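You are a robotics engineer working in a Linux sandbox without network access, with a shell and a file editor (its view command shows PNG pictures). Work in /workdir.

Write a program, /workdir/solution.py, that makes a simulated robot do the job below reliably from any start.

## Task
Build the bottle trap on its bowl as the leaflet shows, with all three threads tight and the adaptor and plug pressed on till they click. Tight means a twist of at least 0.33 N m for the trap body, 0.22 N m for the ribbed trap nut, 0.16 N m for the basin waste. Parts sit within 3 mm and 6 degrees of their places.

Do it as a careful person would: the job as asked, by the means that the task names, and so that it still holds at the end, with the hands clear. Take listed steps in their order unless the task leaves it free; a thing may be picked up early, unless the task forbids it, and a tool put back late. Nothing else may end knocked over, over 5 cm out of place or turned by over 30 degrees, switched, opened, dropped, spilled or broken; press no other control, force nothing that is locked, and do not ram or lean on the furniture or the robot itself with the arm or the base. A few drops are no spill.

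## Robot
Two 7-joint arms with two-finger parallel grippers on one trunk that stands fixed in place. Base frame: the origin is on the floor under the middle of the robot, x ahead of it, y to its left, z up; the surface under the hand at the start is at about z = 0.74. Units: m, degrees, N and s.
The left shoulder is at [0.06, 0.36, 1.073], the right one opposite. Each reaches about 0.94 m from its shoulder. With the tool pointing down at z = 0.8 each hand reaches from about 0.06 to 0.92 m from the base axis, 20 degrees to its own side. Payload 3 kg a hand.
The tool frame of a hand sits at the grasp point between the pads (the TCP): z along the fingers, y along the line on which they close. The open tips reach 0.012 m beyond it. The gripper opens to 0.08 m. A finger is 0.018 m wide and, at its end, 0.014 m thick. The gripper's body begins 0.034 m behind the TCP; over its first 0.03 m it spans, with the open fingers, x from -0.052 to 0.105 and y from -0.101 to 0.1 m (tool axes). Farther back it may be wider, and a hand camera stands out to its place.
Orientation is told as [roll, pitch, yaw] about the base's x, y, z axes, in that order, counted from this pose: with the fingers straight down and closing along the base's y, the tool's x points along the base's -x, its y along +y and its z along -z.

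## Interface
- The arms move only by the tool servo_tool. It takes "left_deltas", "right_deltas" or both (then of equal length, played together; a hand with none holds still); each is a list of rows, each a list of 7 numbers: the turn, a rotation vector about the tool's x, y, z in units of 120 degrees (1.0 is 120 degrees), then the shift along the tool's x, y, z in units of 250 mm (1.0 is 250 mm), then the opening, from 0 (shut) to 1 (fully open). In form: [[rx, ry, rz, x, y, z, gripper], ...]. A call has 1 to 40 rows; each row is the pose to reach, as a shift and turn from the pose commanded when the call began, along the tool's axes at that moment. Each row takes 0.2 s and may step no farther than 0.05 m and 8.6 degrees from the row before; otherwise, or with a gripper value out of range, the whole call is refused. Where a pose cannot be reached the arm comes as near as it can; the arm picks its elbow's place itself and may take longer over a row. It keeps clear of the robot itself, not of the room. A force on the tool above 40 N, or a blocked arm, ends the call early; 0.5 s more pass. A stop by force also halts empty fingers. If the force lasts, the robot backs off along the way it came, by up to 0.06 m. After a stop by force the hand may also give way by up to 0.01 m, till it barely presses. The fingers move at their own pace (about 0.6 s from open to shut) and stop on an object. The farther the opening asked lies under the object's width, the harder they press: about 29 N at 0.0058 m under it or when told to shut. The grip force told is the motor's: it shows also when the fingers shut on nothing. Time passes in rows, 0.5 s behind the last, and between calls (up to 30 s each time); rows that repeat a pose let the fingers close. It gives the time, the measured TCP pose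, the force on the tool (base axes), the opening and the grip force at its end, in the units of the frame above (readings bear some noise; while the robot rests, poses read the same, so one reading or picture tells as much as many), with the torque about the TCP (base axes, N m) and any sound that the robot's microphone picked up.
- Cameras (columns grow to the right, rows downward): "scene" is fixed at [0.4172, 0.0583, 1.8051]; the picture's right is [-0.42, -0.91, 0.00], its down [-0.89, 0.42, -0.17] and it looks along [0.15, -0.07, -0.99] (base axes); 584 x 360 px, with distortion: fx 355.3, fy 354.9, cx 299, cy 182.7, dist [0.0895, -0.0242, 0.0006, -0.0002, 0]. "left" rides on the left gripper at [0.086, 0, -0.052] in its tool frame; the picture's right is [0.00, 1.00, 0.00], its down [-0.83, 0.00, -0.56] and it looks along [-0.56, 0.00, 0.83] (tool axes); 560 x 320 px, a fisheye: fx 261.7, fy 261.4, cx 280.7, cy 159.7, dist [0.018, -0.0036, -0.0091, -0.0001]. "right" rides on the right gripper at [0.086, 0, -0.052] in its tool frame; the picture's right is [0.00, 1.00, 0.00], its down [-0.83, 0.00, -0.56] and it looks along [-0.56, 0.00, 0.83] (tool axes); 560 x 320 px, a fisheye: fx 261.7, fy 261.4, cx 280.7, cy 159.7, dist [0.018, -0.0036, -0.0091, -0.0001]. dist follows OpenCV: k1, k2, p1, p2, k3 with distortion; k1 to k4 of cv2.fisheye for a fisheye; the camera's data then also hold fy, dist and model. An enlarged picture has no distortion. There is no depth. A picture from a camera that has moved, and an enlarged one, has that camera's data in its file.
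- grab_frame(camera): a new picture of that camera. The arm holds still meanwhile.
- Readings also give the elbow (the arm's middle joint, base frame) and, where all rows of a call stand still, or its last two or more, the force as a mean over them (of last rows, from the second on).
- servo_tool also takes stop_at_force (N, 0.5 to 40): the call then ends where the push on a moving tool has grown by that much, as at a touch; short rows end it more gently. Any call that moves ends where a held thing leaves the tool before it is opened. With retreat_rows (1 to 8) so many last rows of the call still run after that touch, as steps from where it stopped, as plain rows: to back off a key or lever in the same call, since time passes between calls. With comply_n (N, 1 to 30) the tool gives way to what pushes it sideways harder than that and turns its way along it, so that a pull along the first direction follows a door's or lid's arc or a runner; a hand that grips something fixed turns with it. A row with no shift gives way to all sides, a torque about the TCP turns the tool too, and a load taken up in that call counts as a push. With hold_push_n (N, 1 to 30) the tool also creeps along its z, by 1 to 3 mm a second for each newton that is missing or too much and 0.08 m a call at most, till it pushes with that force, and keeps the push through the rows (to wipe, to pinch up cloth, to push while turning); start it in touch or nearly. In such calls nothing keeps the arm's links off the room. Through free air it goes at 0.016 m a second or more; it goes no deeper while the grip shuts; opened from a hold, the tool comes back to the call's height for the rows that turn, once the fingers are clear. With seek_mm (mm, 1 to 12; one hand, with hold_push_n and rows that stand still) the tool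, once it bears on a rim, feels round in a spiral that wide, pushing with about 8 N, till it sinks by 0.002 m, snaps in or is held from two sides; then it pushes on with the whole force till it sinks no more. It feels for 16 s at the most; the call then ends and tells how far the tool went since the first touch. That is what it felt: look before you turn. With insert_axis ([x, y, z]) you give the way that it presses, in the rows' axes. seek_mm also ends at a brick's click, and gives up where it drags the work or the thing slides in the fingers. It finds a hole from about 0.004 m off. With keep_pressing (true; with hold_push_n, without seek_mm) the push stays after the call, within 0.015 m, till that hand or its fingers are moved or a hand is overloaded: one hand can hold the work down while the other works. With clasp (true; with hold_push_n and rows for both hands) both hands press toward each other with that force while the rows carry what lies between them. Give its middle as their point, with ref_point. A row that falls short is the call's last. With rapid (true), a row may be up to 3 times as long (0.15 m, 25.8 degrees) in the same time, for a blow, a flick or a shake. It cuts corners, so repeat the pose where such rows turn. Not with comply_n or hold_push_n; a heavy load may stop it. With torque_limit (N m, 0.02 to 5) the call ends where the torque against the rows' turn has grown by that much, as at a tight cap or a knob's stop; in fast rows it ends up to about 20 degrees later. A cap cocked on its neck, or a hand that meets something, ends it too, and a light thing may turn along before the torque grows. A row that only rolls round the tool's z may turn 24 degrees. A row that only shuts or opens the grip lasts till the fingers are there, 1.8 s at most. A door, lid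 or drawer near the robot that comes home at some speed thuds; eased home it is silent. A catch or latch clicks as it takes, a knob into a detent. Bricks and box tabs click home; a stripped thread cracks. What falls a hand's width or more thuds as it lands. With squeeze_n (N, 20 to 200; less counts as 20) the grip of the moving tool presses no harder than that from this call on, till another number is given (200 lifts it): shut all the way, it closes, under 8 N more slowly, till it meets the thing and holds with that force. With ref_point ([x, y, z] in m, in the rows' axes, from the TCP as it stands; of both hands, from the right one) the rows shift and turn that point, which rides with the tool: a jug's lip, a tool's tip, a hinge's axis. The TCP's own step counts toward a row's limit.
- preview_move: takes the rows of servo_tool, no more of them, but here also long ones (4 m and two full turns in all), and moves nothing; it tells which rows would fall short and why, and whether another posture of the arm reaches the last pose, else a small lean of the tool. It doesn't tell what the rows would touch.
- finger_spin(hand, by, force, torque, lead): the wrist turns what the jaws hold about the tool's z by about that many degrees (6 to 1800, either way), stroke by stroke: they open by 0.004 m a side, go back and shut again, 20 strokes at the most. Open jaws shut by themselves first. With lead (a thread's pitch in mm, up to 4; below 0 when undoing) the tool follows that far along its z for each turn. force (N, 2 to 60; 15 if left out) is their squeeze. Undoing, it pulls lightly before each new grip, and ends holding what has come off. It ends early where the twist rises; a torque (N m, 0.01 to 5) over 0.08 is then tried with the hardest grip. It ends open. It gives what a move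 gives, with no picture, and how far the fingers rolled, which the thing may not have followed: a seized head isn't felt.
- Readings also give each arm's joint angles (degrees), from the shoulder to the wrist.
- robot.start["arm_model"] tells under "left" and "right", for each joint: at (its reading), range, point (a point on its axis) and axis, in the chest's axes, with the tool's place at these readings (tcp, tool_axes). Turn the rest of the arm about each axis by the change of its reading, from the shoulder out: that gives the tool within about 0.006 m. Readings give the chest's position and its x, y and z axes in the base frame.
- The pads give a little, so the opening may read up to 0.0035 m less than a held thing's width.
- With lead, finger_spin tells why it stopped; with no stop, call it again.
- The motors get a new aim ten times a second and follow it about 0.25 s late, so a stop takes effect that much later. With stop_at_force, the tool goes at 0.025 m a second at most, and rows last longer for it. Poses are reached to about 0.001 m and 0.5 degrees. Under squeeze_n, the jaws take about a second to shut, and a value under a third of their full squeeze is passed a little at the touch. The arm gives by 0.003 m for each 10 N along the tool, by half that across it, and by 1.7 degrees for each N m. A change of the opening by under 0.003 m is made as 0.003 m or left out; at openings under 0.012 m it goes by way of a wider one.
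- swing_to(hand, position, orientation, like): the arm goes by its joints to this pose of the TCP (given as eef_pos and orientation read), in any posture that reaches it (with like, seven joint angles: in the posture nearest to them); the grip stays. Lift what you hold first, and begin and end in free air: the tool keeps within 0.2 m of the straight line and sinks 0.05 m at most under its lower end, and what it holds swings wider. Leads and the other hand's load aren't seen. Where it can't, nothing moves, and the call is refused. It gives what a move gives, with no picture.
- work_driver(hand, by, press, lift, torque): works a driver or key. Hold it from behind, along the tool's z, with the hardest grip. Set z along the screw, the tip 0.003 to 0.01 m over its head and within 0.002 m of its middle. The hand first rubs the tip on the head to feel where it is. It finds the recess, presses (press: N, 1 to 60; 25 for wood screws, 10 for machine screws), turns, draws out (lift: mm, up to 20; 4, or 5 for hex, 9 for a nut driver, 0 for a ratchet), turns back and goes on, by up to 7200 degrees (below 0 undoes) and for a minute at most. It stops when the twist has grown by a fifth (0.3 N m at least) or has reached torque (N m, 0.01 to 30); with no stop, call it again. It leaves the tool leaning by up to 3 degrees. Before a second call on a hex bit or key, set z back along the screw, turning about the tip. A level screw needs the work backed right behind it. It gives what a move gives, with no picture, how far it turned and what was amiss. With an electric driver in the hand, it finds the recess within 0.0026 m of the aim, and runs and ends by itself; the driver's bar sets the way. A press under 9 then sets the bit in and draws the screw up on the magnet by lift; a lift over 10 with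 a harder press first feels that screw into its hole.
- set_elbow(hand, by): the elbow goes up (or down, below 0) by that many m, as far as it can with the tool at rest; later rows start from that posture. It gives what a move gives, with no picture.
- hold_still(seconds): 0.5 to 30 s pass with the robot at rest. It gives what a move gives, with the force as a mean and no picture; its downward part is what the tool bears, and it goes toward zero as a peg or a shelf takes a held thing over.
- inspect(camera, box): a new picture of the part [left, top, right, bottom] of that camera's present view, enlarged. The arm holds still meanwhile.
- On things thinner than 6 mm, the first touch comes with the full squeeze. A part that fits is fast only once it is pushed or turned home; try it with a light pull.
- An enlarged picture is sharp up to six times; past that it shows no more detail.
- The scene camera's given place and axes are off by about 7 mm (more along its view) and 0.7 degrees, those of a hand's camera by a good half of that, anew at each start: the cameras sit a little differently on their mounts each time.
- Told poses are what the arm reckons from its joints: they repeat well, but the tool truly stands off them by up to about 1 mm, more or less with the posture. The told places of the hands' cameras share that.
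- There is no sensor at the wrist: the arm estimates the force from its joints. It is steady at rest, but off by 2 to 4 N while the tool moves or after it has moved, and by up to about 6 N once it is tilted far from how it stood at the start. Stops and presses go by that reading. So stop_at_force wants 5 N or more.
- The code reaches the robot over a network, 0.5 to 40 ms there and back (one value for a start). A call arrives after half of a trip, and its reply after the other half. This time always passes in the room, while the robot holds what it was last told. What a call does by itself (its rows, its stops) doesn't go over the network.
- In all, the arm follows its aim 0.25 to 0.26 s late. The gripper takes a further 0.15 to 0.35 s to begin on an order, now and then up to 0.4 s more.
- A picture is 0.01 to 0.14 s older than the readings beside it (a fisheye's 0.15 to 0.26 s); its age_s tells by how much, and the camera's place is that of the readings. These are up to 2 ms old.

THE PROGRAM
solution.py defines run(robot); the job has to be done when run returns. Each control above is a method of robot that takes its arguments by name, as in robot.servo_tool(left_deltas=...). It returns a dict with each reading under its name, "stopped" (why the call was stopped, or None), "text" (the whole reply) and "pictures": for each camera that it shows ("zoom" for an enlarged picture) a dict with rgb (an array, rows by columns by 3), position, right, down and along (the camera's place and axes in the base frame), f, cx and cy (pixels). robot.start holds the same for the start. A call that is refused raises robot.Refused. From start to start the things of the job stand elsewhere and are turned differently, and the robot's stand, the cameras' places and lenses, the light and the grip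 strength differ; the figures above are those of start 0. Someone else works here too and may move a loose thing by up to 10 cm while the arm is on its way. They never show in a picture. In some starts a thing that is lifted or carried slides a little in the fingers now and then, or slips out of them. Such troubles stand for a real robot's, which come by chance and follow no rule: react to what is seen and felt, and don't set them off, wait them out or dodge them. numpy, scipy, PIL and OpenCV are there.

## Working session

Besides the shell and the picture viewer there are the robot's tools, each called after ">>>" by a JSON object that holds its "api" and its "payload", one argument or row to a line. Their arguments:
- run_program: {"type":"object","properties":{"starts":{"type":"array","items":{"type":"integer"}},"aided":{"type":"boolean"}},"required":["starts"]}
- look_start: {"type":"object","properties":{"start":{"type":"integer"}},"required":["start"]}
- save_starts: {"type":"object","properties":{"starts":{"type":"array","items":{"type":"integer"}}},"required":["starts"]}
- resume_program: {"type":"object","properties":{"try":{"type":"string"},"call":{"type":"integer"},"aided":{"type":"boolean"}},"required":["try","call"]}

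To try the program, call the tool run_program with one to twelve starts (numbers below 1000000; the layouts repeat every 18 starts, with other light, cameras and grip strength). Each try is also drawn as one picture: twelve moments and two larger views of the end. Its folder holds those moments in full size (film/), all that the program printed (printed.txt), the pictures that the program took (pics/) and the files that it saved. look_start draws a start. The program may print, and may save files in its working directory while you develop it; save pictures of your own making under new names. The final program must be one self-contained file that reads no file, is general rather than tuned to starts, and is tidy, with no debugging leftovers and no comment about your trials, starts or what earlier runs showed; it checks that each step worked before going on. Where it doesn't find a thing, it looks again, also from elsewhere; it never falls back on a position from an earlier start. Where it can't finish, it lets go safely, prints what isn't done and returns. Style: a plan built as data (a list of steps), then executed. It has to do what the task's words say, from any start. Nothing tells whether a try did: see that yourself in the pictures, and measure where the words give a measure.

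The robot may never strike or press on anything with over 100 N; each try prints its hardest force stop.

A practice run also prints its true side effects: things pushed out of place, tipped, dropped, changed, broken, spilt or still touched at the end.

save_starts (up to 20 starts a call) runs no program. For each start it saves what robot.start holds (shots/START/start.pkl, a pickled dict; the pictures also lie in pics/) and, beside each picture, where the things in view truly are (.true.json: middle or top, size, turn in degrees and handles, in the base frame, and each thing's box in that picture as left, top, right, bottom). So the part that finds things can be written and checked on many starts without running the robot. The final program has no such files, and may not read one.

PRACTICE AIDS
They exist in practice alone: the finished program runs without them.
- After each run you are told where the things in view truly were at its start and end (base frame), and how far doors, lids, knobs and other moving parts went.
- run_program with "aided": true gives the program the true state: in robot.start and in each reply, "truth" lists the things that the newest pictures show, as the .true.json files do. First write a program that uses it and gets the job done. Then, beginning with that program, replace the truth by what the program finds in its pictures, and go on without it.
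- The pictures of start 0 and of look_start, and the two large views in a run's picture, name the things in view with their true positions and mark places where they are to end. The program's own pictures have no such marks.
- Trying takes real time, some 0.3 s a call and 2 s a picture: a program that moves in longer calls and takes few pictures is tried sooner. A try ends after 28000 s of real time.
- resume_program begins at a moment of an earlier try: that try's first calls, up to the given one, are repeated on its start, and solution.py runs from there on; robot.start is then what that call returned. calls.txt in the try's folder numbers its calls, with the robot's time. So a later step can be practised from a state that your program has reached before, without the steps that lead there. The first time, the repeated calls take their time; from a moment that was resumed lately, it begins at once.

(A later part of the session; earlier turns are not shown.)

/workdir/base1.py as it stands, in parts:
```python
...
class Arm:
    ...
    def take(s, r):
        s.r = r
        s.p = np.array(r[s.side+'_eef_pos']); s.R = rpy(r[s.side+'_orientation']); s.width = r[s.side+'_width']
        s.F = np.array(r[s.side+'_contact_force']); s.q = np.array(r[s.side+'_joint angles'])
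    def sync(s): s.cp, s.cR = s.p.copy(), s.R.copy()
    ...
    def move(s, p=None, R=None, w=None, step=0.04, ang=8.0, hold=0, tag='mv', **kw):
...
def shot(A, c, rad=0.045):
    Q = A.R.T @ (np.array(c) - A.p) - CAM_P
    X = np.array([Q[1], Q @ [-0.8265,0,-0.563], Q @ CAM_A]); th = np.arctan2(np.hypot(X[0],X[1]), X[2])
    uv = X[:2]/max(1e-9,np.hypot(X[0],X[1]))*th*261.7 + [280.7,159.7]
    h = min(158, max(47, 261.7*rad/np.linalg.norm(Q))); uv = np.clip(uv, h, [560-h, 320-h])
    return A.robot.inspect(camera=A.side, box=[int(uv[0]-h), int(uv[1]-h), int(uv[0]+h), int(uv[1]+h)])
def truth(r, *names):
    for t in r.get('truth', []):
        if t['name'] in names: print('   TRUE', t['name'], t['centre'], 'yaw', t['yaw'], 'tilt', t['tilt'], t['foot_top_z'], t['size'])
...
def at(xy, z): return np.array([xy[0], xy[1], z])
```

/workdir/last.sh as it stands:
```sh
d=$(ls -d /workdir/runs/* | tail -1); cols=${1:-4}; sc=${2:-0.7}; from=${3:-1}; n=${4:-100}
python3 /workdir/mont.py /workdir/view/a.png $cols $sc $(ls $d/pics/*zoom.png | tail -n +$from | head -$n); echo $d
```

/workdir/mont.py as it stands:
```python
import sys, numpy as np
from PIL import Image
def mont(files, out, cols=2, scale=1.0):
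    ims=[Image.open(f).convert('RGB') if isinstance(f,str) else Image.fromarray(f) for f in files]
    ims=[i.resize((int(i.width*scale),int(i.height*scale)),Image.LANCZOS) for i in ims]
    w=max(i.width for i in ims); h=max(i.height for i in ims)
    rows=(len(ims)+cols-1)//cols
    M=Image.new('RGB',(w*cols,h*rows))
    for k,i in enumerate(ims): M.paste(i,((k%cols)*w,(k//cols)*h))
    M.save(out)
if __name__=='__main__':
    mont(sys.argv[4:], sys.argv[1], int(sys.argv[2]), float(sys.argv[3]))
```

View /workdir/view/a.png

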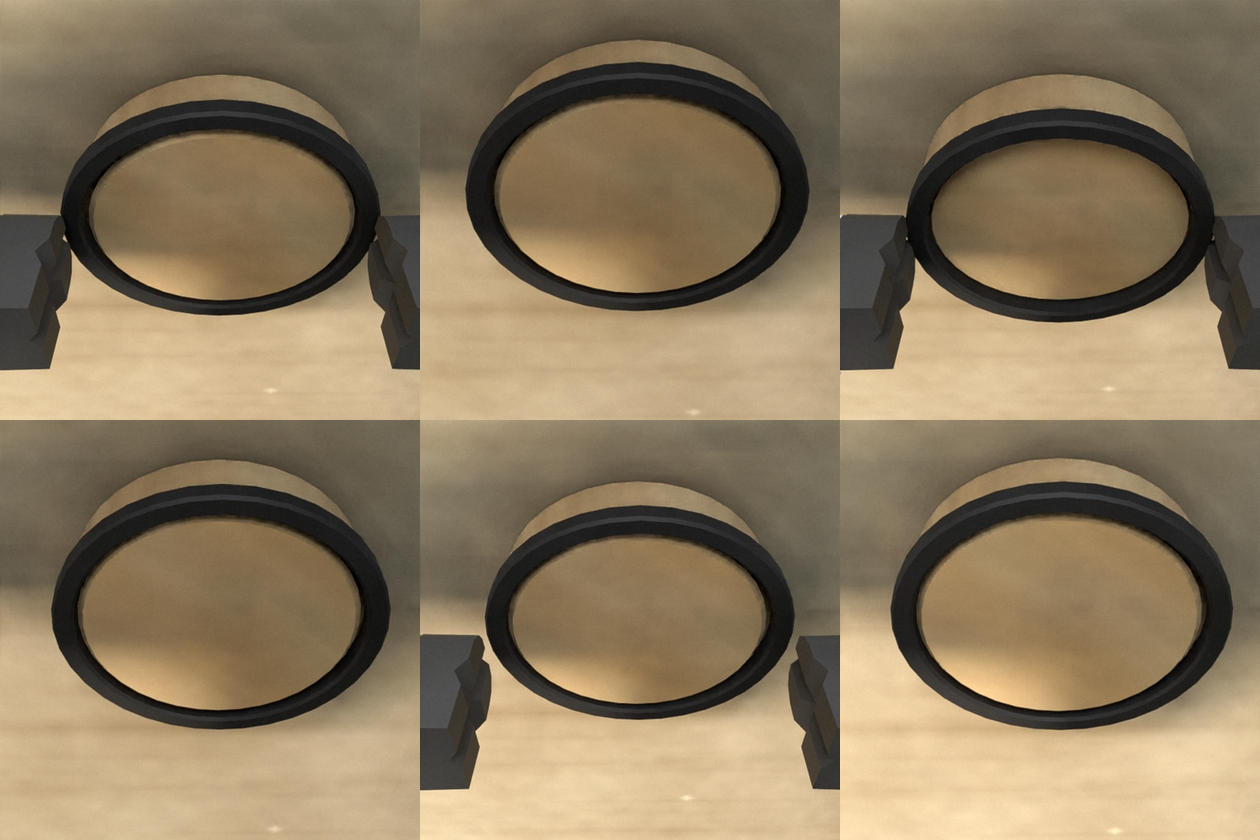

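```bash
cd /workdir; cat base1.py - > solution.py <<'EOF'
def run(robot):
    L = Arm(robot, 'left'); R = Arm(robot, 'right')
    for A,s,n,z,w,w0 in ((L,[0.573,0.25],'bowl seal',.769,0,.068),(L,[0.743,0.15],'slip ring',.769,0,.052),(R,[0.573,-0.15],'cone seal',.769,0,.052)):
        A.move(at(s,.87), D, w=w0)
        A.move(at(s,z), D)
        A.move(w=w, hold=2, tag='grip', squeeze_n=20)
        for k in range(4):
            A.move(A.cp+[0,0,.004], D, hold=3)
            if k in (1,3): truth(shot(A, A.p-[0,0,.005], .035), n)
        A.move(at(s,z+.001), D, step=.004, stop_at_force=5)
        A.move(w=w0, hold=1)
        A.move(at(s,.87))
        truth(shot(A, at(s,.763), .035), n)
        if n=='slip ring': L.move([.55,.35,.95])
EOF
```

```text
(no output)
```

>>> {"api": "run_program", "payload": {
  "starts": [18],
  "aided": true
}}

```text
start 18: the program ran to its end; ended at 45 s after 40 calls; force stops 1, the hardest at 40 N; side effects: none; picture: runs/010_start18/film.png
truly, at the start (base frame, m): bowl seal middle [0.573, 0.25, 0.763], turned -90.0 degrees; dip tube middle [0.592, -0.042, 0.776], turned -77.0 degrees; inlet pipe middle [0.672, 0.113, 0.796], turned -77.0 degrees; cone seal middle [0.573, -0.15, 0.763], turned -90.0 degrees; slip ring middle [0.743, 0.15, 0.763], turned -90.0 degrees; trap body middle [0.637, -0.354, 0.778], turned -26.0 degrees; ribbed trap nut middle [0.769, -0.125, 0.762], turned -84.0 degrees; waste adaptor middle [0.654, -0.247, 0.77], turned 133.0 degrees; basin waste middle [0.753, 0.272, 0.776], turned -96.0 degrees; click plug middle [0.551, 0.383, 0.769], turned 106.0 degrees; trap bowl middle [0.683, 0.0, 0.778], turned -90.0 degrees; bottle trap board middle [0.648, 0.0, 0.759], turned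 -90.0 degrees
truly, at the end (base frame, m): bowl seal middle [0.579, 0.229, 0.762], turned -115.0 degrees; dip tube middle [0.59, -0.042, 0.776], turned -77.0 degrees; inlet pipe middle [0.671, 0.113, 0.796], turned -77.0 degrees; cone seal middle [0.571, -0.15, 0.763], turned -90.0 degrees; slip ring middle [0.742, 0.151, 0.763], turned -91.0 degrees; trap body middle [0.635, -0.354, 0.778], turned -26.0 degrees; ribbed trap nut middle [0.767, -0.125, 0.762], turned -84.0 degrees; waste adaptor middle [0.652, -0.247, 0.77], turned 133.0 degrees; basin waste middle [0.752, 0.272, 0.776], turned -96.0 degrees; click plug middle [0.55, 0.383, 0.769], turned 106.0 degrees; trap bowl middle [0.681, 0.0, 0.778], turned -90.0 degrees; bottle trap board middle [0.646, 0.0, 0.759], turned -90.0 degrees; cream and green tile middle [0.495, -0.2, 0.557], turned 180.0 degrees; plain yellow tile middle [0.495, -0.28, 0.557], turned 1.0 degrees; mosaic border board middle [0.607, 0.0, 0.55], turned -90.0 degrees; bottle trap leaflet middle [0.936, -0.086, 0.873], turned -93.0 degrees
1.2 -1.  -0.1] T[0.03, 0.16, 0.23] t27.7 stops so far: 1, the hardest at 40 N
mv l [0.742  0.1518 0.8699] [0.0, -0.3, -0.1] e[-1.   1.8 -0.1] w0.052 g0.0 F[ 1.  -0.3 -0.8] T[0.03, -0.15, 0.14] t28.8 stops so far: 1, the hardest at 40 N
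   TRUE slip ring [0.743, 0.151, 0.763] yaw -90.0 tilt 5 [0.76, 0.767] [0.039, 0.039, 0.004]
mv l [0.5483 0.3508 0.9493] [0.0, -0.4, -0.1] e[-1.7  0.8 -0.7] w0.052 g0.0 F[-0.4 -1.9 -0.6] T[0.16, -0.02, 0.09] t31.1 stops so far: 1, the hardest at 40 N
mv r [ 0.5726 -0.1499  0.8704] [0.0, 0.1, 0.0] e[-0.4  0.1  0.4] w0.052 g0.0 F[0.6 1.5 0.7] T[-0.15, 0.18, 0.02] t32.8 stops so far: 1, the hardest at 40 N
mv r [ 0.5731 -0.1501  0.7693] [0.0, 0.0, 0.0] e[ 0.1 -0.1  0.3] w0.052 g0.1 F[1.  0.5 2.6] T[-0.09, 0.2, -0.1] t33.9 stops so far: 1, the hardest at 40 N
grip r [ 0.5729 -0.15    0.7689] [0.0, 0.0, 0.0] e[-0.1  0.  -0.1] w0.0382 g20.3 F[0.4 1.4 1.4] T[-0.14, 0.21, -0.04] t35.8 stops so far: 1, the hardest at 40 N
mv r [ 0.5728 -0.15    0.7695] [0.0, 0.1, 0.0] e[-0.2  0.  -3.5] w0.0352 g20.4 F[ 2.   3.3 -5.9] T[-0.47, 0.17, -0.06] t37.1 stops so far: 1, the hardest at 40 N
mv r [ 0.5715 -0.1498  0.7701] [-0.1, 0.3, 0.0] e[-1.5  0.2 -6.9] w0.0354 g21.3 F[  2.7   4.4 -14.7] T[-0.09, 0.13, -0.04] t38.4 stops so far: 1, the hardest at 40 N
   TRUE cone seal [0.572, -0.15, 0.764] yaw -90.0 tilt 0 [0.761, 0.767] [0.039, 0.039, 0.005]
mv r [ 0.573  -0.1498  0.7808] [0.0, -0.1, 0.0] e[ 0.   0.2 -0.2] w0.0182 g0.1 F[ 0.9  0.2 -0.3] T[-0.03, -0.01, 0.06] t40.0 stops so far: 1, the hardest at 40 N | stopped in row 4 (right hand): the held thing left the tool; the commanded pose is now the measured one
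mv r [ 0.5729 -0.1496  0.7849] [0.0, -0.1, 0.0] e[-0.1  0.2  0.1] w0.0 g0.0 F[0.  1.6 1.1] T[-0.16, 0.08, 0.09] t41.3 stops so far: 1, the hardest at 40 N
   TRUE cone seal [0.571, -0.15, 0.763] yaw -90.0 tilt 0 [0.761, 0.766] [0.039, 0.039, 0.005]
mv r [ 0.5732 -0.1495  0.7782] [0.0, -0.1, 0.0] e[0.2 0.5 8.2] w0.0 g0.0 F[0.4 1.3 2.9] T[-0.04, 0.18, 0.11] t42.6 stops so far: 1, the hardest at 40 N | stopped in row 4 (right hand): TOUCH
mv r [ 0.5732 -0.1495  0.7783] [0.0, -0.1, 0.0] e[0.2 0.4 0.1] w0.0524 g0.1 F[0.9 1.7 2.8] T[-0.11, 0.17, 0.09] t43.9 stops so far: 1, the hardest at 40 N
mv r [ 0.5726 -0.1501  0.8693] [0.0, -0.1, 0.0] e[-0.4 -0.1 -0.7] w0.0524 g0.0 F[ 1.4  1.1 -0.1] T[-0.13, 0.19, -0.07] t45.0 stops so far: 1, the hardest at 40 N
   TRUE cone seal [0.571, -0.15, 0.763] yaw -90.0 tilt 0 [0.761, 0.766] [0.039, 0.039, 0.005]
```

```bash
cd /workdir; bash last.sh 3 0.7; head -24 runs/010*/printed.txt
```

```text
/workdir/runs/010_start18
mv l [0.573  0.2493 0.8705] [0.1, 0.0, 0.0] e[ 0.  -0.7  0.5] w0.068 g0.0 F[-0.6 -1.  -0.5] T[0.1, -0.16, 0.05] t1.5 
mv l [0.5736 0.2497 0.77  ] [0.0, 0.0, -0.1] e[ 0.6 -0.3  1. ] w0.068 g0.0 F[ 0.3 -0.5 -0.9] T[-0.12, -0.1, 0.05] t2.6 
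grip l [0.5723 0.2498 0.7693] [0.0, 0.0, -0.1] e[-0.7 -0.2  0.3] w0.0546 g16.7 F[ 0.1 -0.5 -1.6] T[-0.09, -0.09, 0.09] t5.1 
mv l [0.573  0.2498 0.7737] [0.1, 0.0, -0.1] e[ 0.  -0.2  0.7] w0.047 g17.6 F[ 0.9  0.2 -0.7] T[-0.3, 0.08, 0.06] t6.4 
mv l [0.5729 0.2498 0.7738] [0.1, 0.1, -0.2] e[-0.1 -0.2 -3.2] w0.047 g17.1 F[ 3.7 -1.5 -9.6] T[0.22, 0.02, 0.12] t7.7 
   TRUE bowl seal [0.575, 0.25, 0.766] yaw -98.0 tilt 0 [0.764, 0.768] [0.055, 0.055, 0.004]
mv l [0.5727 0.2497 0.7813] [0.1, -0.2, -0.2] e[-0.3 -0.3  0.3] w0.0348 g0.1 F[ 0.9 -0.3 -2. ] T[0.03, 0.03, 0.02] t8.7 stopped in row 4 (left hand): the held thing left the tool; the commanded pose is now the measured one
mv l [0.5726 0.2496 0.7855] [0.1, -0.3, -0.2] e[-0.1 -0.1  0.2] w0.0 g4.9 F[ 0.5 -0.2 -2. ] T[0.04, 0.08, -0.08] t10.0 
   TRUE bowl seal [0.576, 0.25, 0.763] yaw -92.0 tilt 11 [0.756, 0.77] [0.055, 0.055, 0.004]
mv l [0.5723 0.2497 0.7764] [0.1, -0.2, -0.2] e[-0.7 -0.3  6.4] w0.0 g4.7 F[ 0.2 -0.2 -0.7] T[0.03, 0.13, 0.06] t11.4 stopped in row 4 (left hand): TOUCH
mv l [0.5733 0.2489 0.7762] [0.1, -0.1, -0.4] e[ 0.4 -1.  -0.2] w0.0358 g0.1 F[ 0.6 -0.7 -0.8] T[0.14, 0.1, 0.1] t12.8 stops so far: 1, the hardest at 40 N | stopped in row 1 (left hand): the force on the tool passed its limit at 40 N (the readings are from after the stop); the commanded pose is now the measured one
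mv l [0.5716 0.2512 0.8698] [0.1, -0.4, -0.2] e[-1.4  1.2 -0.2] w0.068 g0.0 F[ 0.9 -0.4 -1.9] T[0.09, -0.1, 0.01] t13.9 stops so far: 1, the hardest at 40 N
   TRUE bowl seal [0.58, 0.229, 0.762] yaw -115.0 tilt 17 [0.749, 0.775] [0.055, 0.055, 0.004]
mv l [0.7422 0.1511 0.8708] [0.0, -0.3, 0.0] e[-0.8  1.1  0.8] w0.052 g0.0 F[-0.1 -0.5 -0.6] T[0.17, -0.16, -0.06] t15.9 stops so far: 1, the hardest at 40 N
mv l [0.7428 0.1516 0.7699] [0.0, -0.3, 0.0] e[-0.2  1.6  0.9] w0.052 g0.0 F[ 0.3 -1.3 -0.7] T[0.21, 0.02, 0.21] t17.2 stops so far: 1, the hardest at 40 N
grip l [0.7429 0.1504 0.77  ] [0.0, -0.3, -0.1] e[-0.1  0.4  1. ] w0.0388 g16.7 F[-1.  -3.8 -0.4] T[0.24, -0.03, 0.22] t19.5 stops so far: 1, the hardest at 40 N
mv l [0.7429 0.1513 0.7742] [0.0, -0.3, -0.1] e[-0.1  1.3  1.2] w0.0388 g16.8 F[-0.3 -1.2 -1. ] T[0.09, -0.15, 0.09] t20.8 stops so far: 1, the hardest at 40 N
mv l [0.7428 0.1516 0.7784] [0.0, -0.3, -0.1] e[-0.2  1.6  1.4] w0.0388 g16.8 F[-0.4 -0.8 -0.9] T[0.01, -0.07, -0.01] t22.1 stops so far: 1, the hardest at 40 N
   TRUE slip ring [0.743, 0.152, 0.772] yaw -90.0 tilt 1 [0.77, 0.774] [0.039, 0.039, 0.004]
mv l [0.7428 0.1516 0.7818] [0.0, -0.3, -0.1] e[-0.2  1.6  0.8] w0.0388 g17.4 F[ 0.2 -1.3  0.1] T[0.0, -0.02, 0.07] t23.4 stops so far: 1, the hardest at 40 N
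mv l [0.7429 0.1516 0.7861] [0.0, -0.3, -0.1] e[-0.1  1.6  1.1] w0.0388 g17.1 F[ 0.3 -1.5 -0.7] T[0.08, 0.12, 0.03] t24.7 stops so far: 1, the hardest at 40 N
   TRUE slip ring [0.743, 0.152, 0.779] yaw -90.0 tilt 1 [0.777, 0.781] [0.039, 0.039, 0.004]
mv l [0.7428 0.1512 0.7715] [0.0, -0.3, -0.1] e[-0.2  1.2  1.5] w0.0388 g17.1 F[ 1.3 -1.4  0.4] T[0.01, 0.18, 0.23] t26.4 stops so far: 1, the hardest at 40 N | stopped in row 4 (left hand): TOUCH
mv l [0.7428 0.1512 0.7715] [0.0, -0.3, -0.1] e[-0.2  1.2  0. ] w0.052 g0.1 F[ 1.2 -1.  -0.1] T[0.03, 0.16, 0.23] t27.7 stops so far: 1, the hardest at 40 N
```

View /workdir/view/a.png

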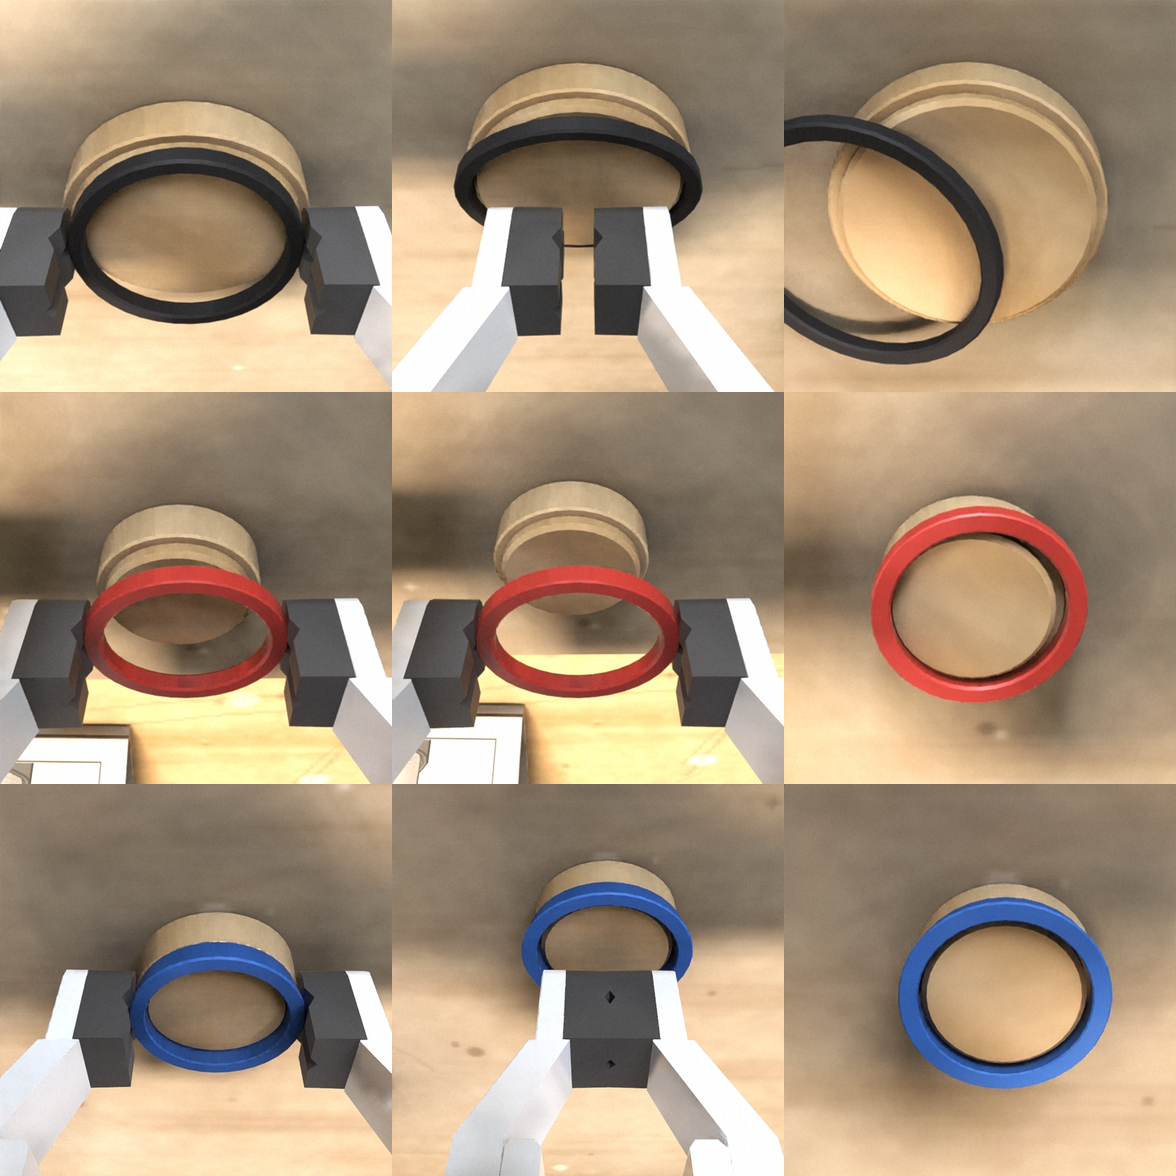

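```bash
cd /workdir
cat base1.py - > solution.py <<'EOF'
def run(robot):
    L = Arm(robot, 'left'); R = Arm(robot, 'right')
    def T(r, n):
        t=[t for t in r['truth'] if t['name']==n][0]; return t['centre'], t['tilt'], t['size']
    def go(A, n, d, w, rows=1):
        r = robot.servo_tool(**{A.side+'_deltas': [[0,0,0,0,0,-d/.25*k/rows,w/.08] for k in range(1,rows+1)]}); A.take(r); A.sync()
        print('   ', A.p[2], A.width, r[A.side+'_gripper_force'], T(r,n), 'LOST' if r['stopped'] else '')
    for A,s,n,z,ws,w0 in ((L,[0.573,0.25],'bowl seal',.769,(.054,.0525,.050,.048),.068),(R,[0.573,-0.15],'cone seal',.770,(.0378,.0365,.034),.052)):
        A.move(at(s,.87), D, w=w0)
        for w in ws:
            r = shot(A, at(s,.763)); c,tl,_ = T(r,n)
            if tl > 6 or np.linalg.norm(np.array(c[:2])-s) > .003: break
            A.move(at(c,z), D)
            A.move(w=w, hold=2, tag='grip')
            for k in range(6): go(A, n, .002, w)
            for k in range(2): go(A, n, 0, w, 3)
            shot(A, A.p-[0,0,.005], .035)
            A.move(w=w0, hold=1)
            A.move(at(s,.81))
EOF
```

```text
(no output)
```

>>> {"api": "run_program", "payload": {
  "starts": [36],
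  "aided": true
}}

```text
start 36: the program ran to its end; ended at 76 s after 87 calls; force stops 0; side effects: none; picture: runs/011_start36/film.png
truly, at the start (base frame, m): bowl seal middle [0.573, 0.25, 0.763], turned -90.0 degrees; dip tube middle [0.592, -0.042, 0.776], turned -77.0 degrees; inlet pipe middle [0.672, 0.113, 0.796], turned -77.0 degrees; cone seal middle [0.573, -0.15, 0.763], turned -90.0 degrees; slip ring middle [0.743, 0.15, 0.763], turned -90.0 degrees; trap body middle [0.637, -0.354, 0.778], turned -26.0 degrees; ribbed trap nut middle [0.769, -0.125, 0.762], turned -84.0 degrees; waste adaptor middle [0.654, -0.247, 0.77], turned 133.0 degrees; basin waste middle [0.753, 0.272, 0.776], turned -96.0 degrees; click plug middle [0.551, 0.383, 0.769], turned 106.0 degrees; trap bowl middle [0.683, 0.0, 0.778], turned -90.0 degrees; bottle trap board middle [0.648, 0.0, 0.759], turned -90.0 degrees; bottle trap leaflet middle [0.936, -0.086, 0.873], turned -93.0 degrees
truly, at the end (base frame, m): bowl seal middle [0.573, 0.247, 0.763], turned -90.0 degrees; dip tube middle [0.592, -0.042, 0.776], turned -77.0 degrees; inlet pipe middle [0.672, 0.113, 0.796], turned -77.0 degrees; cone seal middle [0.573, -0.15, 0.763], turned -90.0 degrees; slip ring middle [0.743, 0.15, 0.763], turned -90.0 degrees; trap body middle [0.636, -0.354, 0.778], turned -26.0 degrees; ribbed trap nut middle [0.769, -0.125, 0.762], turned -84.0 degrees; waste adaptor middle [0.654, -0.247, 0.77], turned 133.0 degrees; basin waste middle [0.753, 0.272, 0.776], turned -96.0 degrees; click plug middle [0.551, 0.383, 0.769], turned 106.0 degrees; bottle trap board middle [0.648, 0.0, 0.759], turned -90.0 degrees; trap bowl middle [0.683, 0.0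, 0.778], turned -90.0 degrees; white and blue tile middle [0.495, 0.28, 0.557], turned 1.0 degrees; cream and green tile middle [0.495, -0.2, 0.557], turned 180.0 degrees; white and blue tile middle [0.495, 0.2, 0.557], turned 180.0 degrees; plain green tile middle [0.495, 0.36, 0.557], turned -93.0 degrees
039, 0.039, 0.005]) 
    0.7815 0.0376 0.1 ([0.573, -0.15, 0.763], 0, [0.039, 0.039, 0.005]) 
mv r [ 0.5726 -0.1501  0.7815] [0.1, 0.2, -0.1] e[0. 0. 0.] w0.0517 g0.0 F[0.8 0.9 0.3] T[-0.14, -0.1, -0.12] t51.6 
mv r [ 0.5731 -0.1501  0.8111] [0.2, 0.1, -0.1] e[ 0.1 -0.1  1.1] w0.0517 g0.2 F[0.3 1.  0.5] T[-0.33, 0.17, 0.07] t52.4 
mv r [ 0.5731 -0.1499  0.7702] [-0.1, -0.1, -0.1] e[0.1 0.1 0.2] w0.0517 g0.1 F[-0.2 -0.1  0.2] T[-0.08, -0.14, 0.1] t53.3 
grip r [ 0.573  -0.1499  0.7704] [-0.1, -0.1, -0.1] e[0.  0.1 0.4] w0.0384 g13.5 F[-0.2 -0.1  0.4] T[-0.07, -0.13, 0.07] t55.0 
    0.771 0.0365 6.9 ([0.573, -0.15, 0.764], 0, [0.039, 0.039, 0.005]) LOST
    0.7714 0.0363 6.0 ([0.573, -0.15, 0.764], 0, [0.039, 0.039, 0.005]) 
    0.7738 0.0361 5.7 ([0.573, -0.15, 0.764], 0, [0.039, 0.039, 0.005]) 
    0.776 0.0363 6.5 ([0.573, -0.15, 0.764], 0, [0.039, 0.039, 0.005]) 
    0.7794 0.0349 0.1 ([0.573, -0.15, 0.763], 0, [0.039, 0.039, 0.005]) 
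    0.781 0.0349 0.0 ([0.573, -0.15, 0.763], 0, [0.039, 0.039, 0.005]) 
    0.7809 0.0349 0.0 ([0.573, -0.15, 0.763], 0, [0.039, 0.039, 0.005]) 
    0.7809 0.0349 0.0 ([0.573, -0.15, 0.763], 0, [0.039, 0.039, 0.005]) 
mv r [ 0.5731 -0.15    0.7809] [-0.1, -0.1, -0.1] e[0. 0. 0.] w0.0519 g0.1 F[-0.2  0.1  0.6] T[0.04, 0.0, 0.05] t62.8 
mv r [ 0.5731 -0.1507  0.8107] [-0.1, -0.2, -0.1] e[ 0.1 -0.7  0.7] w0.0519 g0.1 F[ 0.5  0.8 -0.5] T[-0.22, 0.11, 0.01] t63.5 
mv r [ 0.5731 -0.1501  0.7707] [-0.1, -0.1, -0.1] e[ 0.1 -0.1  0.7] w0.0519 g0.0 F[0.4 1.  0.5] T[-0.14, 0.0, 0.03] t64.4 
grip r [ 0.5729 -0.1503  0.7706] [-0.1, -0.1, 0.0] e[-0.1 -0.3  0.6] w0.0382 g29.6 F[ 0.4  1.2 -0.1] T[-0.07, 0.04, 0.06] t66.1 
    0.7711 0.0359 9.8 ([0.573, -0.15, 0.764], 0, [0.039, 0.039, 0.005]) 
    0.7716 0.0357 11.3 ([0.573, -0.15, 0.764], 0, [0.039, 0.039, 0.005]) 
    0.7724 0.0355 7.1 ([0.573, -0.15, 0.764], 0, [0.039, 0.039, 0.005]) 
    0.776 0.0357 11.4 ([0.573, -0.15, 0.764], 0, [0.039, 0.039, 0.005]) 
    0.7809 0.0325 0.1 ([0.573, -0.15, 0.763], 0, [0.039, 0.039, 0.005]) LOST
    0.7828 0.0325 0.0 ([0.573, -0.15, 0.763], 0, [0.039, 0.039, 0.005]) 
    0.7826 0.0325 0.0 ([0.573, -0.15, 0.763], 0, [0.039, 0.039, 0.005]) 
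    0.7827 0.0325 0.1 ([0.573, -0.15, 0.763], 0, [0.039, 0.039, 0.005]) 
mv r [ 0.5735 -0.15    0.7827] [-0.1, -0.1, 0.0] e[0. 0. 0.] w0.0517 g0.1 F[0.4 0.3 0.4] T[-0.09, 0.05, 0.15] t75.2 
mv r [ 0.5729 -0.1505  0.8096] [-0.1, -0.1, 0.0] e[-0.1 -0.5 -0.4] w0.0517 g0.0 F[-0.9  0.1 -0.2] T[-0.1, -0.13, 0.09] t75.9
```

```bash
cd /workdir; grep -v '^mv' runs/011*/printed.txt | cut -c1-110
```

```text
grip l [0.5726 0.2505 0.769 ] [0.0, 0.0, 0.0] e[-0.4  0.5  0. ] w0.0548 g4.0 F[-0.9  0.3  0.2] T[-0.03, -0.14,
    0.7717 0.054 36.3 ([0.574, 0.25, 0.764], 2, [0.055, 0.055, 0.004]) LOST
    0.7735 0.0544 0.1 ([0.574, 0.25, 0.764], 3, [0.055, 0.055, 0.004]) 
    0.7758 0.0542 2.6 ([0.574, 0.25, 0.763], 0, [0.055, 0.055, 0.004]) 
    0.7772 0.0536 0.1 ([0.574, 0.25, 0.763], 0, [0.055, 0.055, 0.004]) LOST
    0.7793 0.0536 0.1 ([0.574, 0.25, 0.763], 0, [0.055, 0.055, 0.004]) 
    0.7812 0.0536 0.0 ([0.574, 0.25, 0.763], 0, [0.055, 0.055, 0.004]) 
    0.7813 0.0536 0.1 ([0.574, 0.25, 0.763], 0, [0.055, 0.055, 0.004]) 
    0.7813 0.0536 0.1 ([0.574, 0.25, 0.763], 0, [0.055, 0.055, 0.004]) 
grip l [0.574  0.2497 0.7685] [0.1, 0.1, 0.1] e[ 0.  -0.3 -0.5] w0.0546 g14.8 F[-0.7  1.2  0.6] T[-0.06, -0.06
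    0.7702 0.0521 5.9 ([0.573, 0.249, 0.765], 1, [0.055, 0.055, 0.004]) LOST
    0.7704 0.0519 4.3 ([0.573, 0.249, 0.765], 1, [0.055, 0.055, 0.004]) 
    0.7746 0.0508 2.1 ([0.573, 0.25, 0.765], 0, [0.055, 0.055, 0.004]) 
    0.7768 0.0508 1.7 ([0.573, 0.25, 0.765], 1, [0.055, 0.055, 0.004]) 
    0.7783 0.0508 1.5 ([0.573, 0.25, 0.765], 1, [0.055, 0.055, 0.004]) 
    0.7803 0.0536 0.1 ([0.573, 0.25, 0.763], 0, [0.055, 0.055, 0.004]) 
    0.7803 0.0536 0.1 ([0.573, 0.25, 0.763], 0, [0.055, 0.055, 0.004]) 
    0.7803 0.0536 0.1 ([0.573, 0.25, 0.763], 0, [0.055, 0.055, 0.004]) 
grip l [0.5729 0.2496 0.7689] [0.1, 0.1, 0.1] e[-0.1 -0.4 -0.1] w0.0544 g30.1 F[ 0.2 -2.2 -0.5] T[0.19, 0.04, 
    0.7703 0.0514 19.1 ([0.573, 0.25, 0.765], 1, [0.055, 0.055, 0.004]) 
    0.7705 0.0514 11.6 ([0.573, 0.25, 0.765], 1, [0.055, 0.055, 0.004]) 
    0.7757 0.0487 1.8 ([0.573, 0.25, 0.766], 0, [0.055, 0.055, 0.004]) LOST
    0.7779 0.0489 2.1 ([0.573, 0.25, 0.768], 0, [0.055, 0.055, 0.004]) LOST
    0.7797 0.0483 0.2 ([0.573, 0.248, 0.764], 4, [0.055, 0.055, 0.004]) 
    0.7817 0.0483 0.3 ([0.573, 0.247, 0.763], 7, [0.055, 0.055, 0.004]) 
    0.7818 0.0483 0.1 ([0.573, 0.247, 0.763], 7, [0.055, 0.055, 0.004]) 
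    0.7818 0.0483 0.0 ([0.573, 0.247, 0.763], 7, [0.055, 0.055, 0.004]) 
grip r [ 0.5728 -0.1502  0.7701] [0.0, 0.1, -0.1] e[-0.2 -0.2  0.1] w0.0386 g7.8 F[1.1 0.3 1.2] T[-0.11, 0.1, 
    0.7719 0.037 1.7 ([0.573, -0.15, 0.764], 0, [0.039, 0.039, 0.005]) LOST
    0.7743 0.0384 15.4 ([0.573, -0.15, 0.764], 0, [0.039, 0.039, 0.005]) 
    0.7757 0.0374 35.2 ([0.573, -0.15, 0.764], 0, [0.039, 0.039, 0.005]) LOST
    0.7781 0.0376 0.3 ([0.573, -0.15, 0.764], 0, [0.039, 0.039, 0.005]) 
    0.7798 0.0376 0.0 ([0.573, -0.15, 0.763], 0, [0.039, 0.039, 0.005]) 
    0.7815 0.0376 0.0 ([0.573, -0.15, 0.763], 0, [0.039, 0.039, 0.005]) 
    0.7814 0.0376 0.0 ([0.573, -0.15, 0.763], 0, [0.039, 0.039, 0.005]) 
    0.7815 0.0376 0.1 ([0.573, -0.15, 0.763], 0, [0.039, 0.039, 0.005]) 
grip r [ 0.573  -0.1499  0.7704] [-0.1, -0.1, -0.1] e[0.  0.1 0.4] w0.0384 g13.5 F[-0.2 -0.1  0.4] T[-0.07, -0
    0.771 0.0365 6.9 ([0.573, -0.15, 0.764], 0, [0.039, 0.039, 0.005]) LOST
    0.7714 0.0363 6.0 ([0.573, -0.15, 0.764], 0, [0.039, 0.039, 0.005]) 
    0.7738 0.0361 5.7 ([0.573, -0.15, 0.764], 0, [0.039, 0.039, 0.005]) 
    0.776 0.0363 6.5 ([0.573, -0.15, 0.764], 0, [0.039, 0.039, 0.005]) 
    0.7794 0.0349 0.1 ([0.573, -0.15, 0.763], 0, [0.039, 0.039, 0.005]) 
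    0.781 0.0349 0.0 ([0.573, -0.15, 0.763], 0, [0.039, 0.039, 0.005]) 
    0.7809 0.0349 0.0 ([0.573, -0.15, 0.763], 0, [0.039, 0.039, 0.005]) 
    0.7809 0.0349 0.0 ([0.573, -0.15, 0.763], 0, [0.039, 0.039, 0.005]) 
grip r [ 0.5729 -0.1503  0.7706] [-0.1, -0.1, 0.0] e[-0.1 -0.3  0.6] w0.0382 g29.6 F[ 0.4  1.2 -0.1] T[-0.07, 
    0.7711 0.0359 9.8 ([0.573, -0.15, 0.764], 0, [0.039, 0.039, 0.005]) 
    0.7716 0.0357 11.3 ([0.573, -0.15, 0.764], 0, [0.039, 0.039, 0.005]) 
    0.7724 0.0355 7.1 ([0.573, -0.15, 0.764], 0, [0.039, 0.039, 0.005]) 
    0.776 0.0357 11.4 ([0.573, -0.15, 0.764], 0, [0.039, 0.039, 0.005]) 
    0.7809 0.0325 0.1 ([0.573, -0.15, 0.763], 0, [0.039, 0.039, 0.005]) LOST
    0.7828 0.0325 0.0 ([0.573, -0.15, 0.763], 0, [0.039, 0.039, 0.005]) 
    0.7826 0.0325 0.0 ([0.573, -0.15, 0.763], 0, [0.039, 0.039, 0.005]) 
    0.7827 0.0325 0.1 ([0.573, -0.15, 0.763], 0, [0.039, 0.039, 0.005]) 
```

```bash
cd /workdir; cat base1.py - > solution.py <<'EOF'
def run(robot):
    L = Arm(robot, 'left'); R = Arm(robot, 'right')
    def T(r, n):
        t=[t for t in r['truth'] if t['name']==n][0]; return t['centre'], t['tilt'], t['yaw']
    def rep(A, n, r):
        A.take(r); A.sync()
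        print('  ', A.p[2], A.width, r[A.side+'_gripper_force'], T(r,n), 'LOST' if r['stopped'] else '')
    for A,s,n,z,ws,w0 in ((L,[0.573,0.25],'bowl seal',.7655,(.053,.052,.050,.047),.068),(R,[0.573,-0.15],'cone seal',.7655,(.037,.036,.034,.031),.052)):
        A.move(at(s,.87), D, w=w0)
        for w in ws:
            r = shot(A, at(s,.763)); c,tl,_ = T(r,n)
            if tl > 8 or np.linalg.norm(np.array(c[:2])-s) > .004: break
            A.move(at(c,z), D)
            A.move(w=w, hold=2, tag='grip')
            rep(A, n, robot.servo_tool(**{A.side+'_deltas': [[0,0,0,0,0,-.022/.25,w/.08]]}))
            for k in range(3): rep(A, n, robot.hold_still(seconds=1+2*k))
            shot(A, A.p-[0,0,.005], .035)
            c,tl,_ = T(A.r,n)
            if c[2] > .768: A.move(at(s,A.p[2]-(c[2]-.766)), D, w=A.width)
            A.move(w=w0, hold=1)
            A.move(at(s,.81))
EOF
```

```text
(no output)
```

>>> {"api": "run_program", "payload": {
  "starts": [54],
  "aided": true
}}

```text
start 54: the program ran to its end; ended at 100 s after 63 calls; force stops 0; side effects: none; picture: runs/012_start54/film.png
truly, at the start (base frame, m): bowl seal middle [0.573, 0.25, 0.763], turned -90.0 degrees; dip tube middle [0.592, -0.042, 0.776], turned -77.0 degrees; inlet pipe middle [0.672, 0.113, 0.796], turned -77.0 degrees; cone seal middle [0.573, -0.15, 0.763], turned -90.0 degrees; slip ring middle [0.743, 0.15, 0.763], turned -90.0 degrees; trap body middle [0.637, -0.354, 0.778], turned -26.0 degrees; ribbed trap nut middle [0.769, -0.125, 0.762], turned -84.0 degrees; waste adaptor middle [0.654, -0.247, 0.77], turned 133.0 degrees; basin waste middle [0.753, 0.272, 0.776], turned -96.0 degrees; click plug middle [0.551, 0.383, 0.769], turned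 106.0 degrees; trap bowl middle [0.683, 0.0, 0.778], turned -90.0 degrees; bottle trap board middle [0.648, 0.0, 0.759], turned -90.0 degrees; bottle trap leaflet middle [0.936, -0.086, 0.873], turned -93.0 degrees
truly, at the end (base frame, m): bowl seal middle [0.563, 0.249, 0.762], turned -74.0 degrees; dip tube middle [0.587, -0.043, 0.776], turned -77.0 degrees; inlet pipe middle [0.668, 0.112, 0.796], turned -77.0 degrees; cone seal middle [0.568, -0.151, 0.763], turned -89.0 degrees; slip ring middle [0.74, 0.148, 0.763], turned -90.0 degrees; trap body middle [0.631, -0.356, 0.778], turned -26.0 degrees; ribbed trap nut middle [0.764, -0.127, 0.762], turned -84.0 degrees; waste adaptor middle [0.648, -0.249, 0.77], turned 133.0 degrees; basin waste middle [0.75, 0.27, 0.776], turned -96.0 degrees; click plug middle [0.549, 0.382, 0.769], turned 106.0 degrees; bottle trap board middle [0.644, -0.001, 0.759], turned -90.0 degrees; trap bowl middle [0.679, -0.002, 0.778], turned -90.0 degrees; bottle trap leaflet middle [0.936, -0.086, 0.873], turned -93.0 degrees
.7876 0.037 0.0 ([0.573, -0.149, 0.763], 0, -90.0) 
   0.7876 0.037 0.0 ([0.573, -0.149, 0.763], 0, -90.0) 
mv r [ 0.5732 -0.1497  0.7876] [0.0, 0.0, 0.0] e[0.  0.1 0. ] w0.0519 g0.0 F[-2.2 -1.  -0.2] T[0.36, -0.08, 0.11] t50.8 
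mv r [ 0.5726 -0.1498  0.8098] [0.0, 0.0, 0.0] e[-0.4  0.2 -0.2] w0.0519 g0.1 F[-1.1  0.9 -0.5] T[0.21, -0.06, -0.01] t51.6 
mv r [ 0.5735 -0.149   0.7656] [0.1, 0.0, 0.0] e[0.5 0.  0.1] w0.0519 g0.0 F[-2.3 -1.1 -0.3] T[0.3, -0.13, 0.18] t52.5 
grip r [ 0.5733 -0.149   0.7654] [0.1, 0.0, 0.0] e[ 0.3  0.  -0.1] w0.0385 g16.9 F[-2.7 -1.1 -0.6] T[0.37, -0.22, 0.17] t54.1 
   0.7871 0.0349 0.2 ([0.573, -0.15, 0.774], 3, -90.0) LOST
   0.7874 0.0347 0.0 ([0.573, -0.15, 0.763], 0, -90.0) 
   0.7874 0.0347 0.0 ([0.573, -0.15, 0.763], 0, -90.0) 
   0.7874 0.0347 0.0 ([0.573, -0.15, 0.763], 0, -90.0) 
mv r [ 0.5724 -0.1503  0.7874] [0.1, 0.0, 0.0] e[0. 0. 0.] w0.0517 g0.2 F[-0.6 -0.7  0.5] T[0.3, 0.09, 0.16] t66.8 
mv r [ 0.5722 -0.1495  0.8099] [0.1, 0.0, 0.0] e[-0.8  0.5 -0.1] w0.0517 g0.3 F[-0.9 -0.3 -1.9] T[0.26, 0.03, 0.01] t67.5 
mv r [ 0.5735 -0.1498  0.7659] [0.1, 0.0, 0.0] e[0.5 0.2 0.4] w0.0517 g0.2 F[-1.  -0.8  0.1] T[0.32, -0.07, 0.19] t68.5 
grip r [ 0.573  -0.1499  0.7657] [0.1, 0.0, 0.0] e[0.  0.1 0.2] w0.0382 g25.9 F[ 0.1 -0.5  0.5] T[0.27, 0.04, 0.09] t70.2 
   0.7874 0.0323 0.0 ([0.572, -0.151, 0.765], 5, -90.0) LOST
   0.7873 0.0323 0.0 ([0.571, -0.151, 0.764], 5, -90.0) 
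   0.7873 0.0323 0.0 ([0.571, -0.151, 0.764], 5, -90.0) 
   0.7873 0.0323 0.0 ([0.571, -0.151, 0.764], 5, -90.0) 
mv r [ 0.5727 -0.1494  0.7873] [0.1, 0.0, 0.0] e[0. 0. 0.] w0.0524 g0.1 F[-1.1 -0.2 -0.4] T[0.22, 0.01, 0.1] t83.1 
mv r [ 0.573  -0.1499  0.8095] [0.1, 0.0, 0.0] e[ 0.   0.1 -0.5] w0.0524 g0.0 F[-2.1 -0.1 -0.9] T[0.23, -0.12, 0.11] t83.8 
mv r [ 0.571  -0.1504  0.766 ] [0.1, 0.0, 0.0] e[0.  0.6 0.5] w0.0524 g0.1 F[-2.  -1.8 -0.1] T[0.4, -0.18, 0.0] t84.8 
grip r [ 0.571  -0.1504  0.7659] [-0.1, 0.0, 0.0] e[0.  0.6 0.4] w0.0379 g43.2 F[-2.7 -0.9 -0.7] T[0.27, -0.25, 0.05] t86.8 
   0.7785 0.0354 31.6 ([0.569, -0.15, 0.774], 3, -89.0) 
   0.7877 0.0295 0.0 ([0.568, -0.151, 0.763], 0, -89.0) 
   0.7875 0.0295 0.1 ([0.568, -0.151, 0.763], 0, -89.0) 
   0.7875 0.0295 0.2 ([0.568, -0.151, 0.763], 0, -89.0) 
mv r [ 0.5708 -0.1511  0.7875] [0.1, -0.2, 0.1] e[0. 0. 0.] w0.0517 g0.1 F[-1.5 -0.2 -0.4] T[0.28, -0.09, 0.02] t99.4 
mv r [ 0.573  -0.1504  0.8096] [0.1, -0.2, 0.1] e[ 0.  -0.4 -0.4] w0.0517 g0.0 F[-0.9  0.  -1.1] T[0.22, 0.12, 0.08] t100.2
```

```bash
cd /workdir; grep -v '^mv' runs/012*/printed.txt | cut -c1-90; python3 mont.py view/a.png 4 .6 $(ls runs/012*/pics/*zoom.png | awk 'NR%2==0')
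```

```text
grip l [0.573  0.2497 0.7649] [0.0, 0.0, -0.1] e[ 0.  -0.3 -0.6] w0.0547 g7.7 F[-0.3 -1.8 
   0.7869 0.0532 0.3 ([0.573, 0.25, 0.776], 2, -89.0) LOST
   0.787 0.0531 0.0 ([0.573, 0.25, 0.763], 0, -90.0) 
   0.787 0.0531 0.1 ([0.573, 0.25, 0.763], 0, -90.0) 
   0.787 0.0531 0.0 ([0.573, 0.25, 0.763], 0, -90.0) 
grip l [0.5728 0.2506 0.7653] [0.0, 0.0, -0.1] e[-0.2  0.6 -0.2] w0.0545 g16.6 F[ 0.9 -1. 
   0.7871 0.0421 0.1 ([0.566, 0.25, 0.766], 2, -73.0) LOST
   0.7872 0.0524 0.0 ([0.566, 0.251, 0.762], 18, -74.0) 
   0.7872 0.0524 0.0 ([0.566, 0.251, 0.762], 18, -74.0) 
   0.7872 0.0524 0.0 ([0.566, 0.251, 0.762], 18, -74.0) 
grip r [ 0.5733 -0.1498  0.7657] [0.0, 0.0, 0.0] e[0.3 0.2 0.2] w0.0388 g8.4 F[-1.5  1.4 -
   0.7876 0.0371 0.8 ([0.574, -0.15, 0.78], 2, -90.0) 
   0.7876 0.037 0.1 ([0.573, -0.149, 0.764], 3, -90.0) 
   0.7876 0.037 0.0 ([0.573, -0.149, 0.763], 0, -90.0) 
   0.7876 0.037 0.0 ([0.573, -0.149, 0.763], 0, -90.0) 
grip r [ 0.5733 -0.149   0.7654] [0.1, 0.0, 0.0] e[ 0.3  0.  -0.1] w0.0385 g16.9 F[-2.7 -1
   0.7871 0.0349 0.2 ([0.573, -0.15, 0.774], 3, -90.0) LOST
   0.7874 0.0347 0.0 ([0.573, -0.15, 0.763], 0, -90.0) 
   0.7874 0.0347 0.0 ([0.573, -0.15, 0.763], 0, -90.0) 
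   0.7874 0.0347 0.0 ([0.573, -0.15, 0.763], 0, -90.0) 
grip r [ 0.573  -0.1499  0.7657] [0.1, 0.0, 0.0] e[0.  0.1 0.2] w0.0382 g25.9 F[ 0.1 -0.5 
   0.7874 0.0323 0.0 ([0.572, -0.151, 0.765], 5, -90.0) LOST
   0.7873 0.0323 0.0 ([0.571, -0.151, 0.764], 5, -90.0) 
   0.7873 0.0323 0.0 ([0.571, -0.151, 0.764], 5, -90.0) 
   0.7873 0.0323 0.0 ([0.571, -0.151, 0.764], 5, -90.0) 
grip r [ 0.571  -0.1504  0.7659] [-0.1, 0.0, 0.0] e[0.  0.6 0.4] w0.0379 g43.2 F[-2.7 -0.9
   0.7785 0.0354 31.6 ([0.569, -0.15, 0.774], 3, -89.0) 
   0.7877 0.0295 0.0 ([0.568, -0.151, 0.763], 0, -89.0) 
   0.7875 0.0295 0.1 ([0.568, -0.151, 0.763], 0, -89.0) 
   0.7875 0.0295 0.2 ([0.568, -0.151, 0.763], 0, -89.0) 
```

```bash
cd /workdir
cat base1.py - > solution.py <<'EOF'
def run(robot):
    L = Arm(robot, 'left'); R = Arm(robot, 'right')
    for A,s,n,rm,sg in ((L,[0.573,0.25],'bowl seal',.0248,1),(R,[0.573,-0.15],'cone seal',.0166,-1)):
        g = np.array(s)+[0,sg*rm]
        A.move(at(g,.87), D, w=.014)
        A.move(at(g,.782), D)
        A.move(at(g,.770), D, step=.002, stop_at_force=5)
        shot(A, at(s,.763))
        A.move(w=0, hold=2, tag='grip', squeeze_n=20)
        truth(shot(A, at(s,.763)), n)
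        truth(A.move(A.cp+[0,0,.01], step=.005), n)
        truth(A.move(A.cp+[0,0,.02]), n)
        truth(robot.hold_still(seconds=10), n)
        shot(A, at(s,A.p[2]-.012))
EOF
```

```text
(no output)
```

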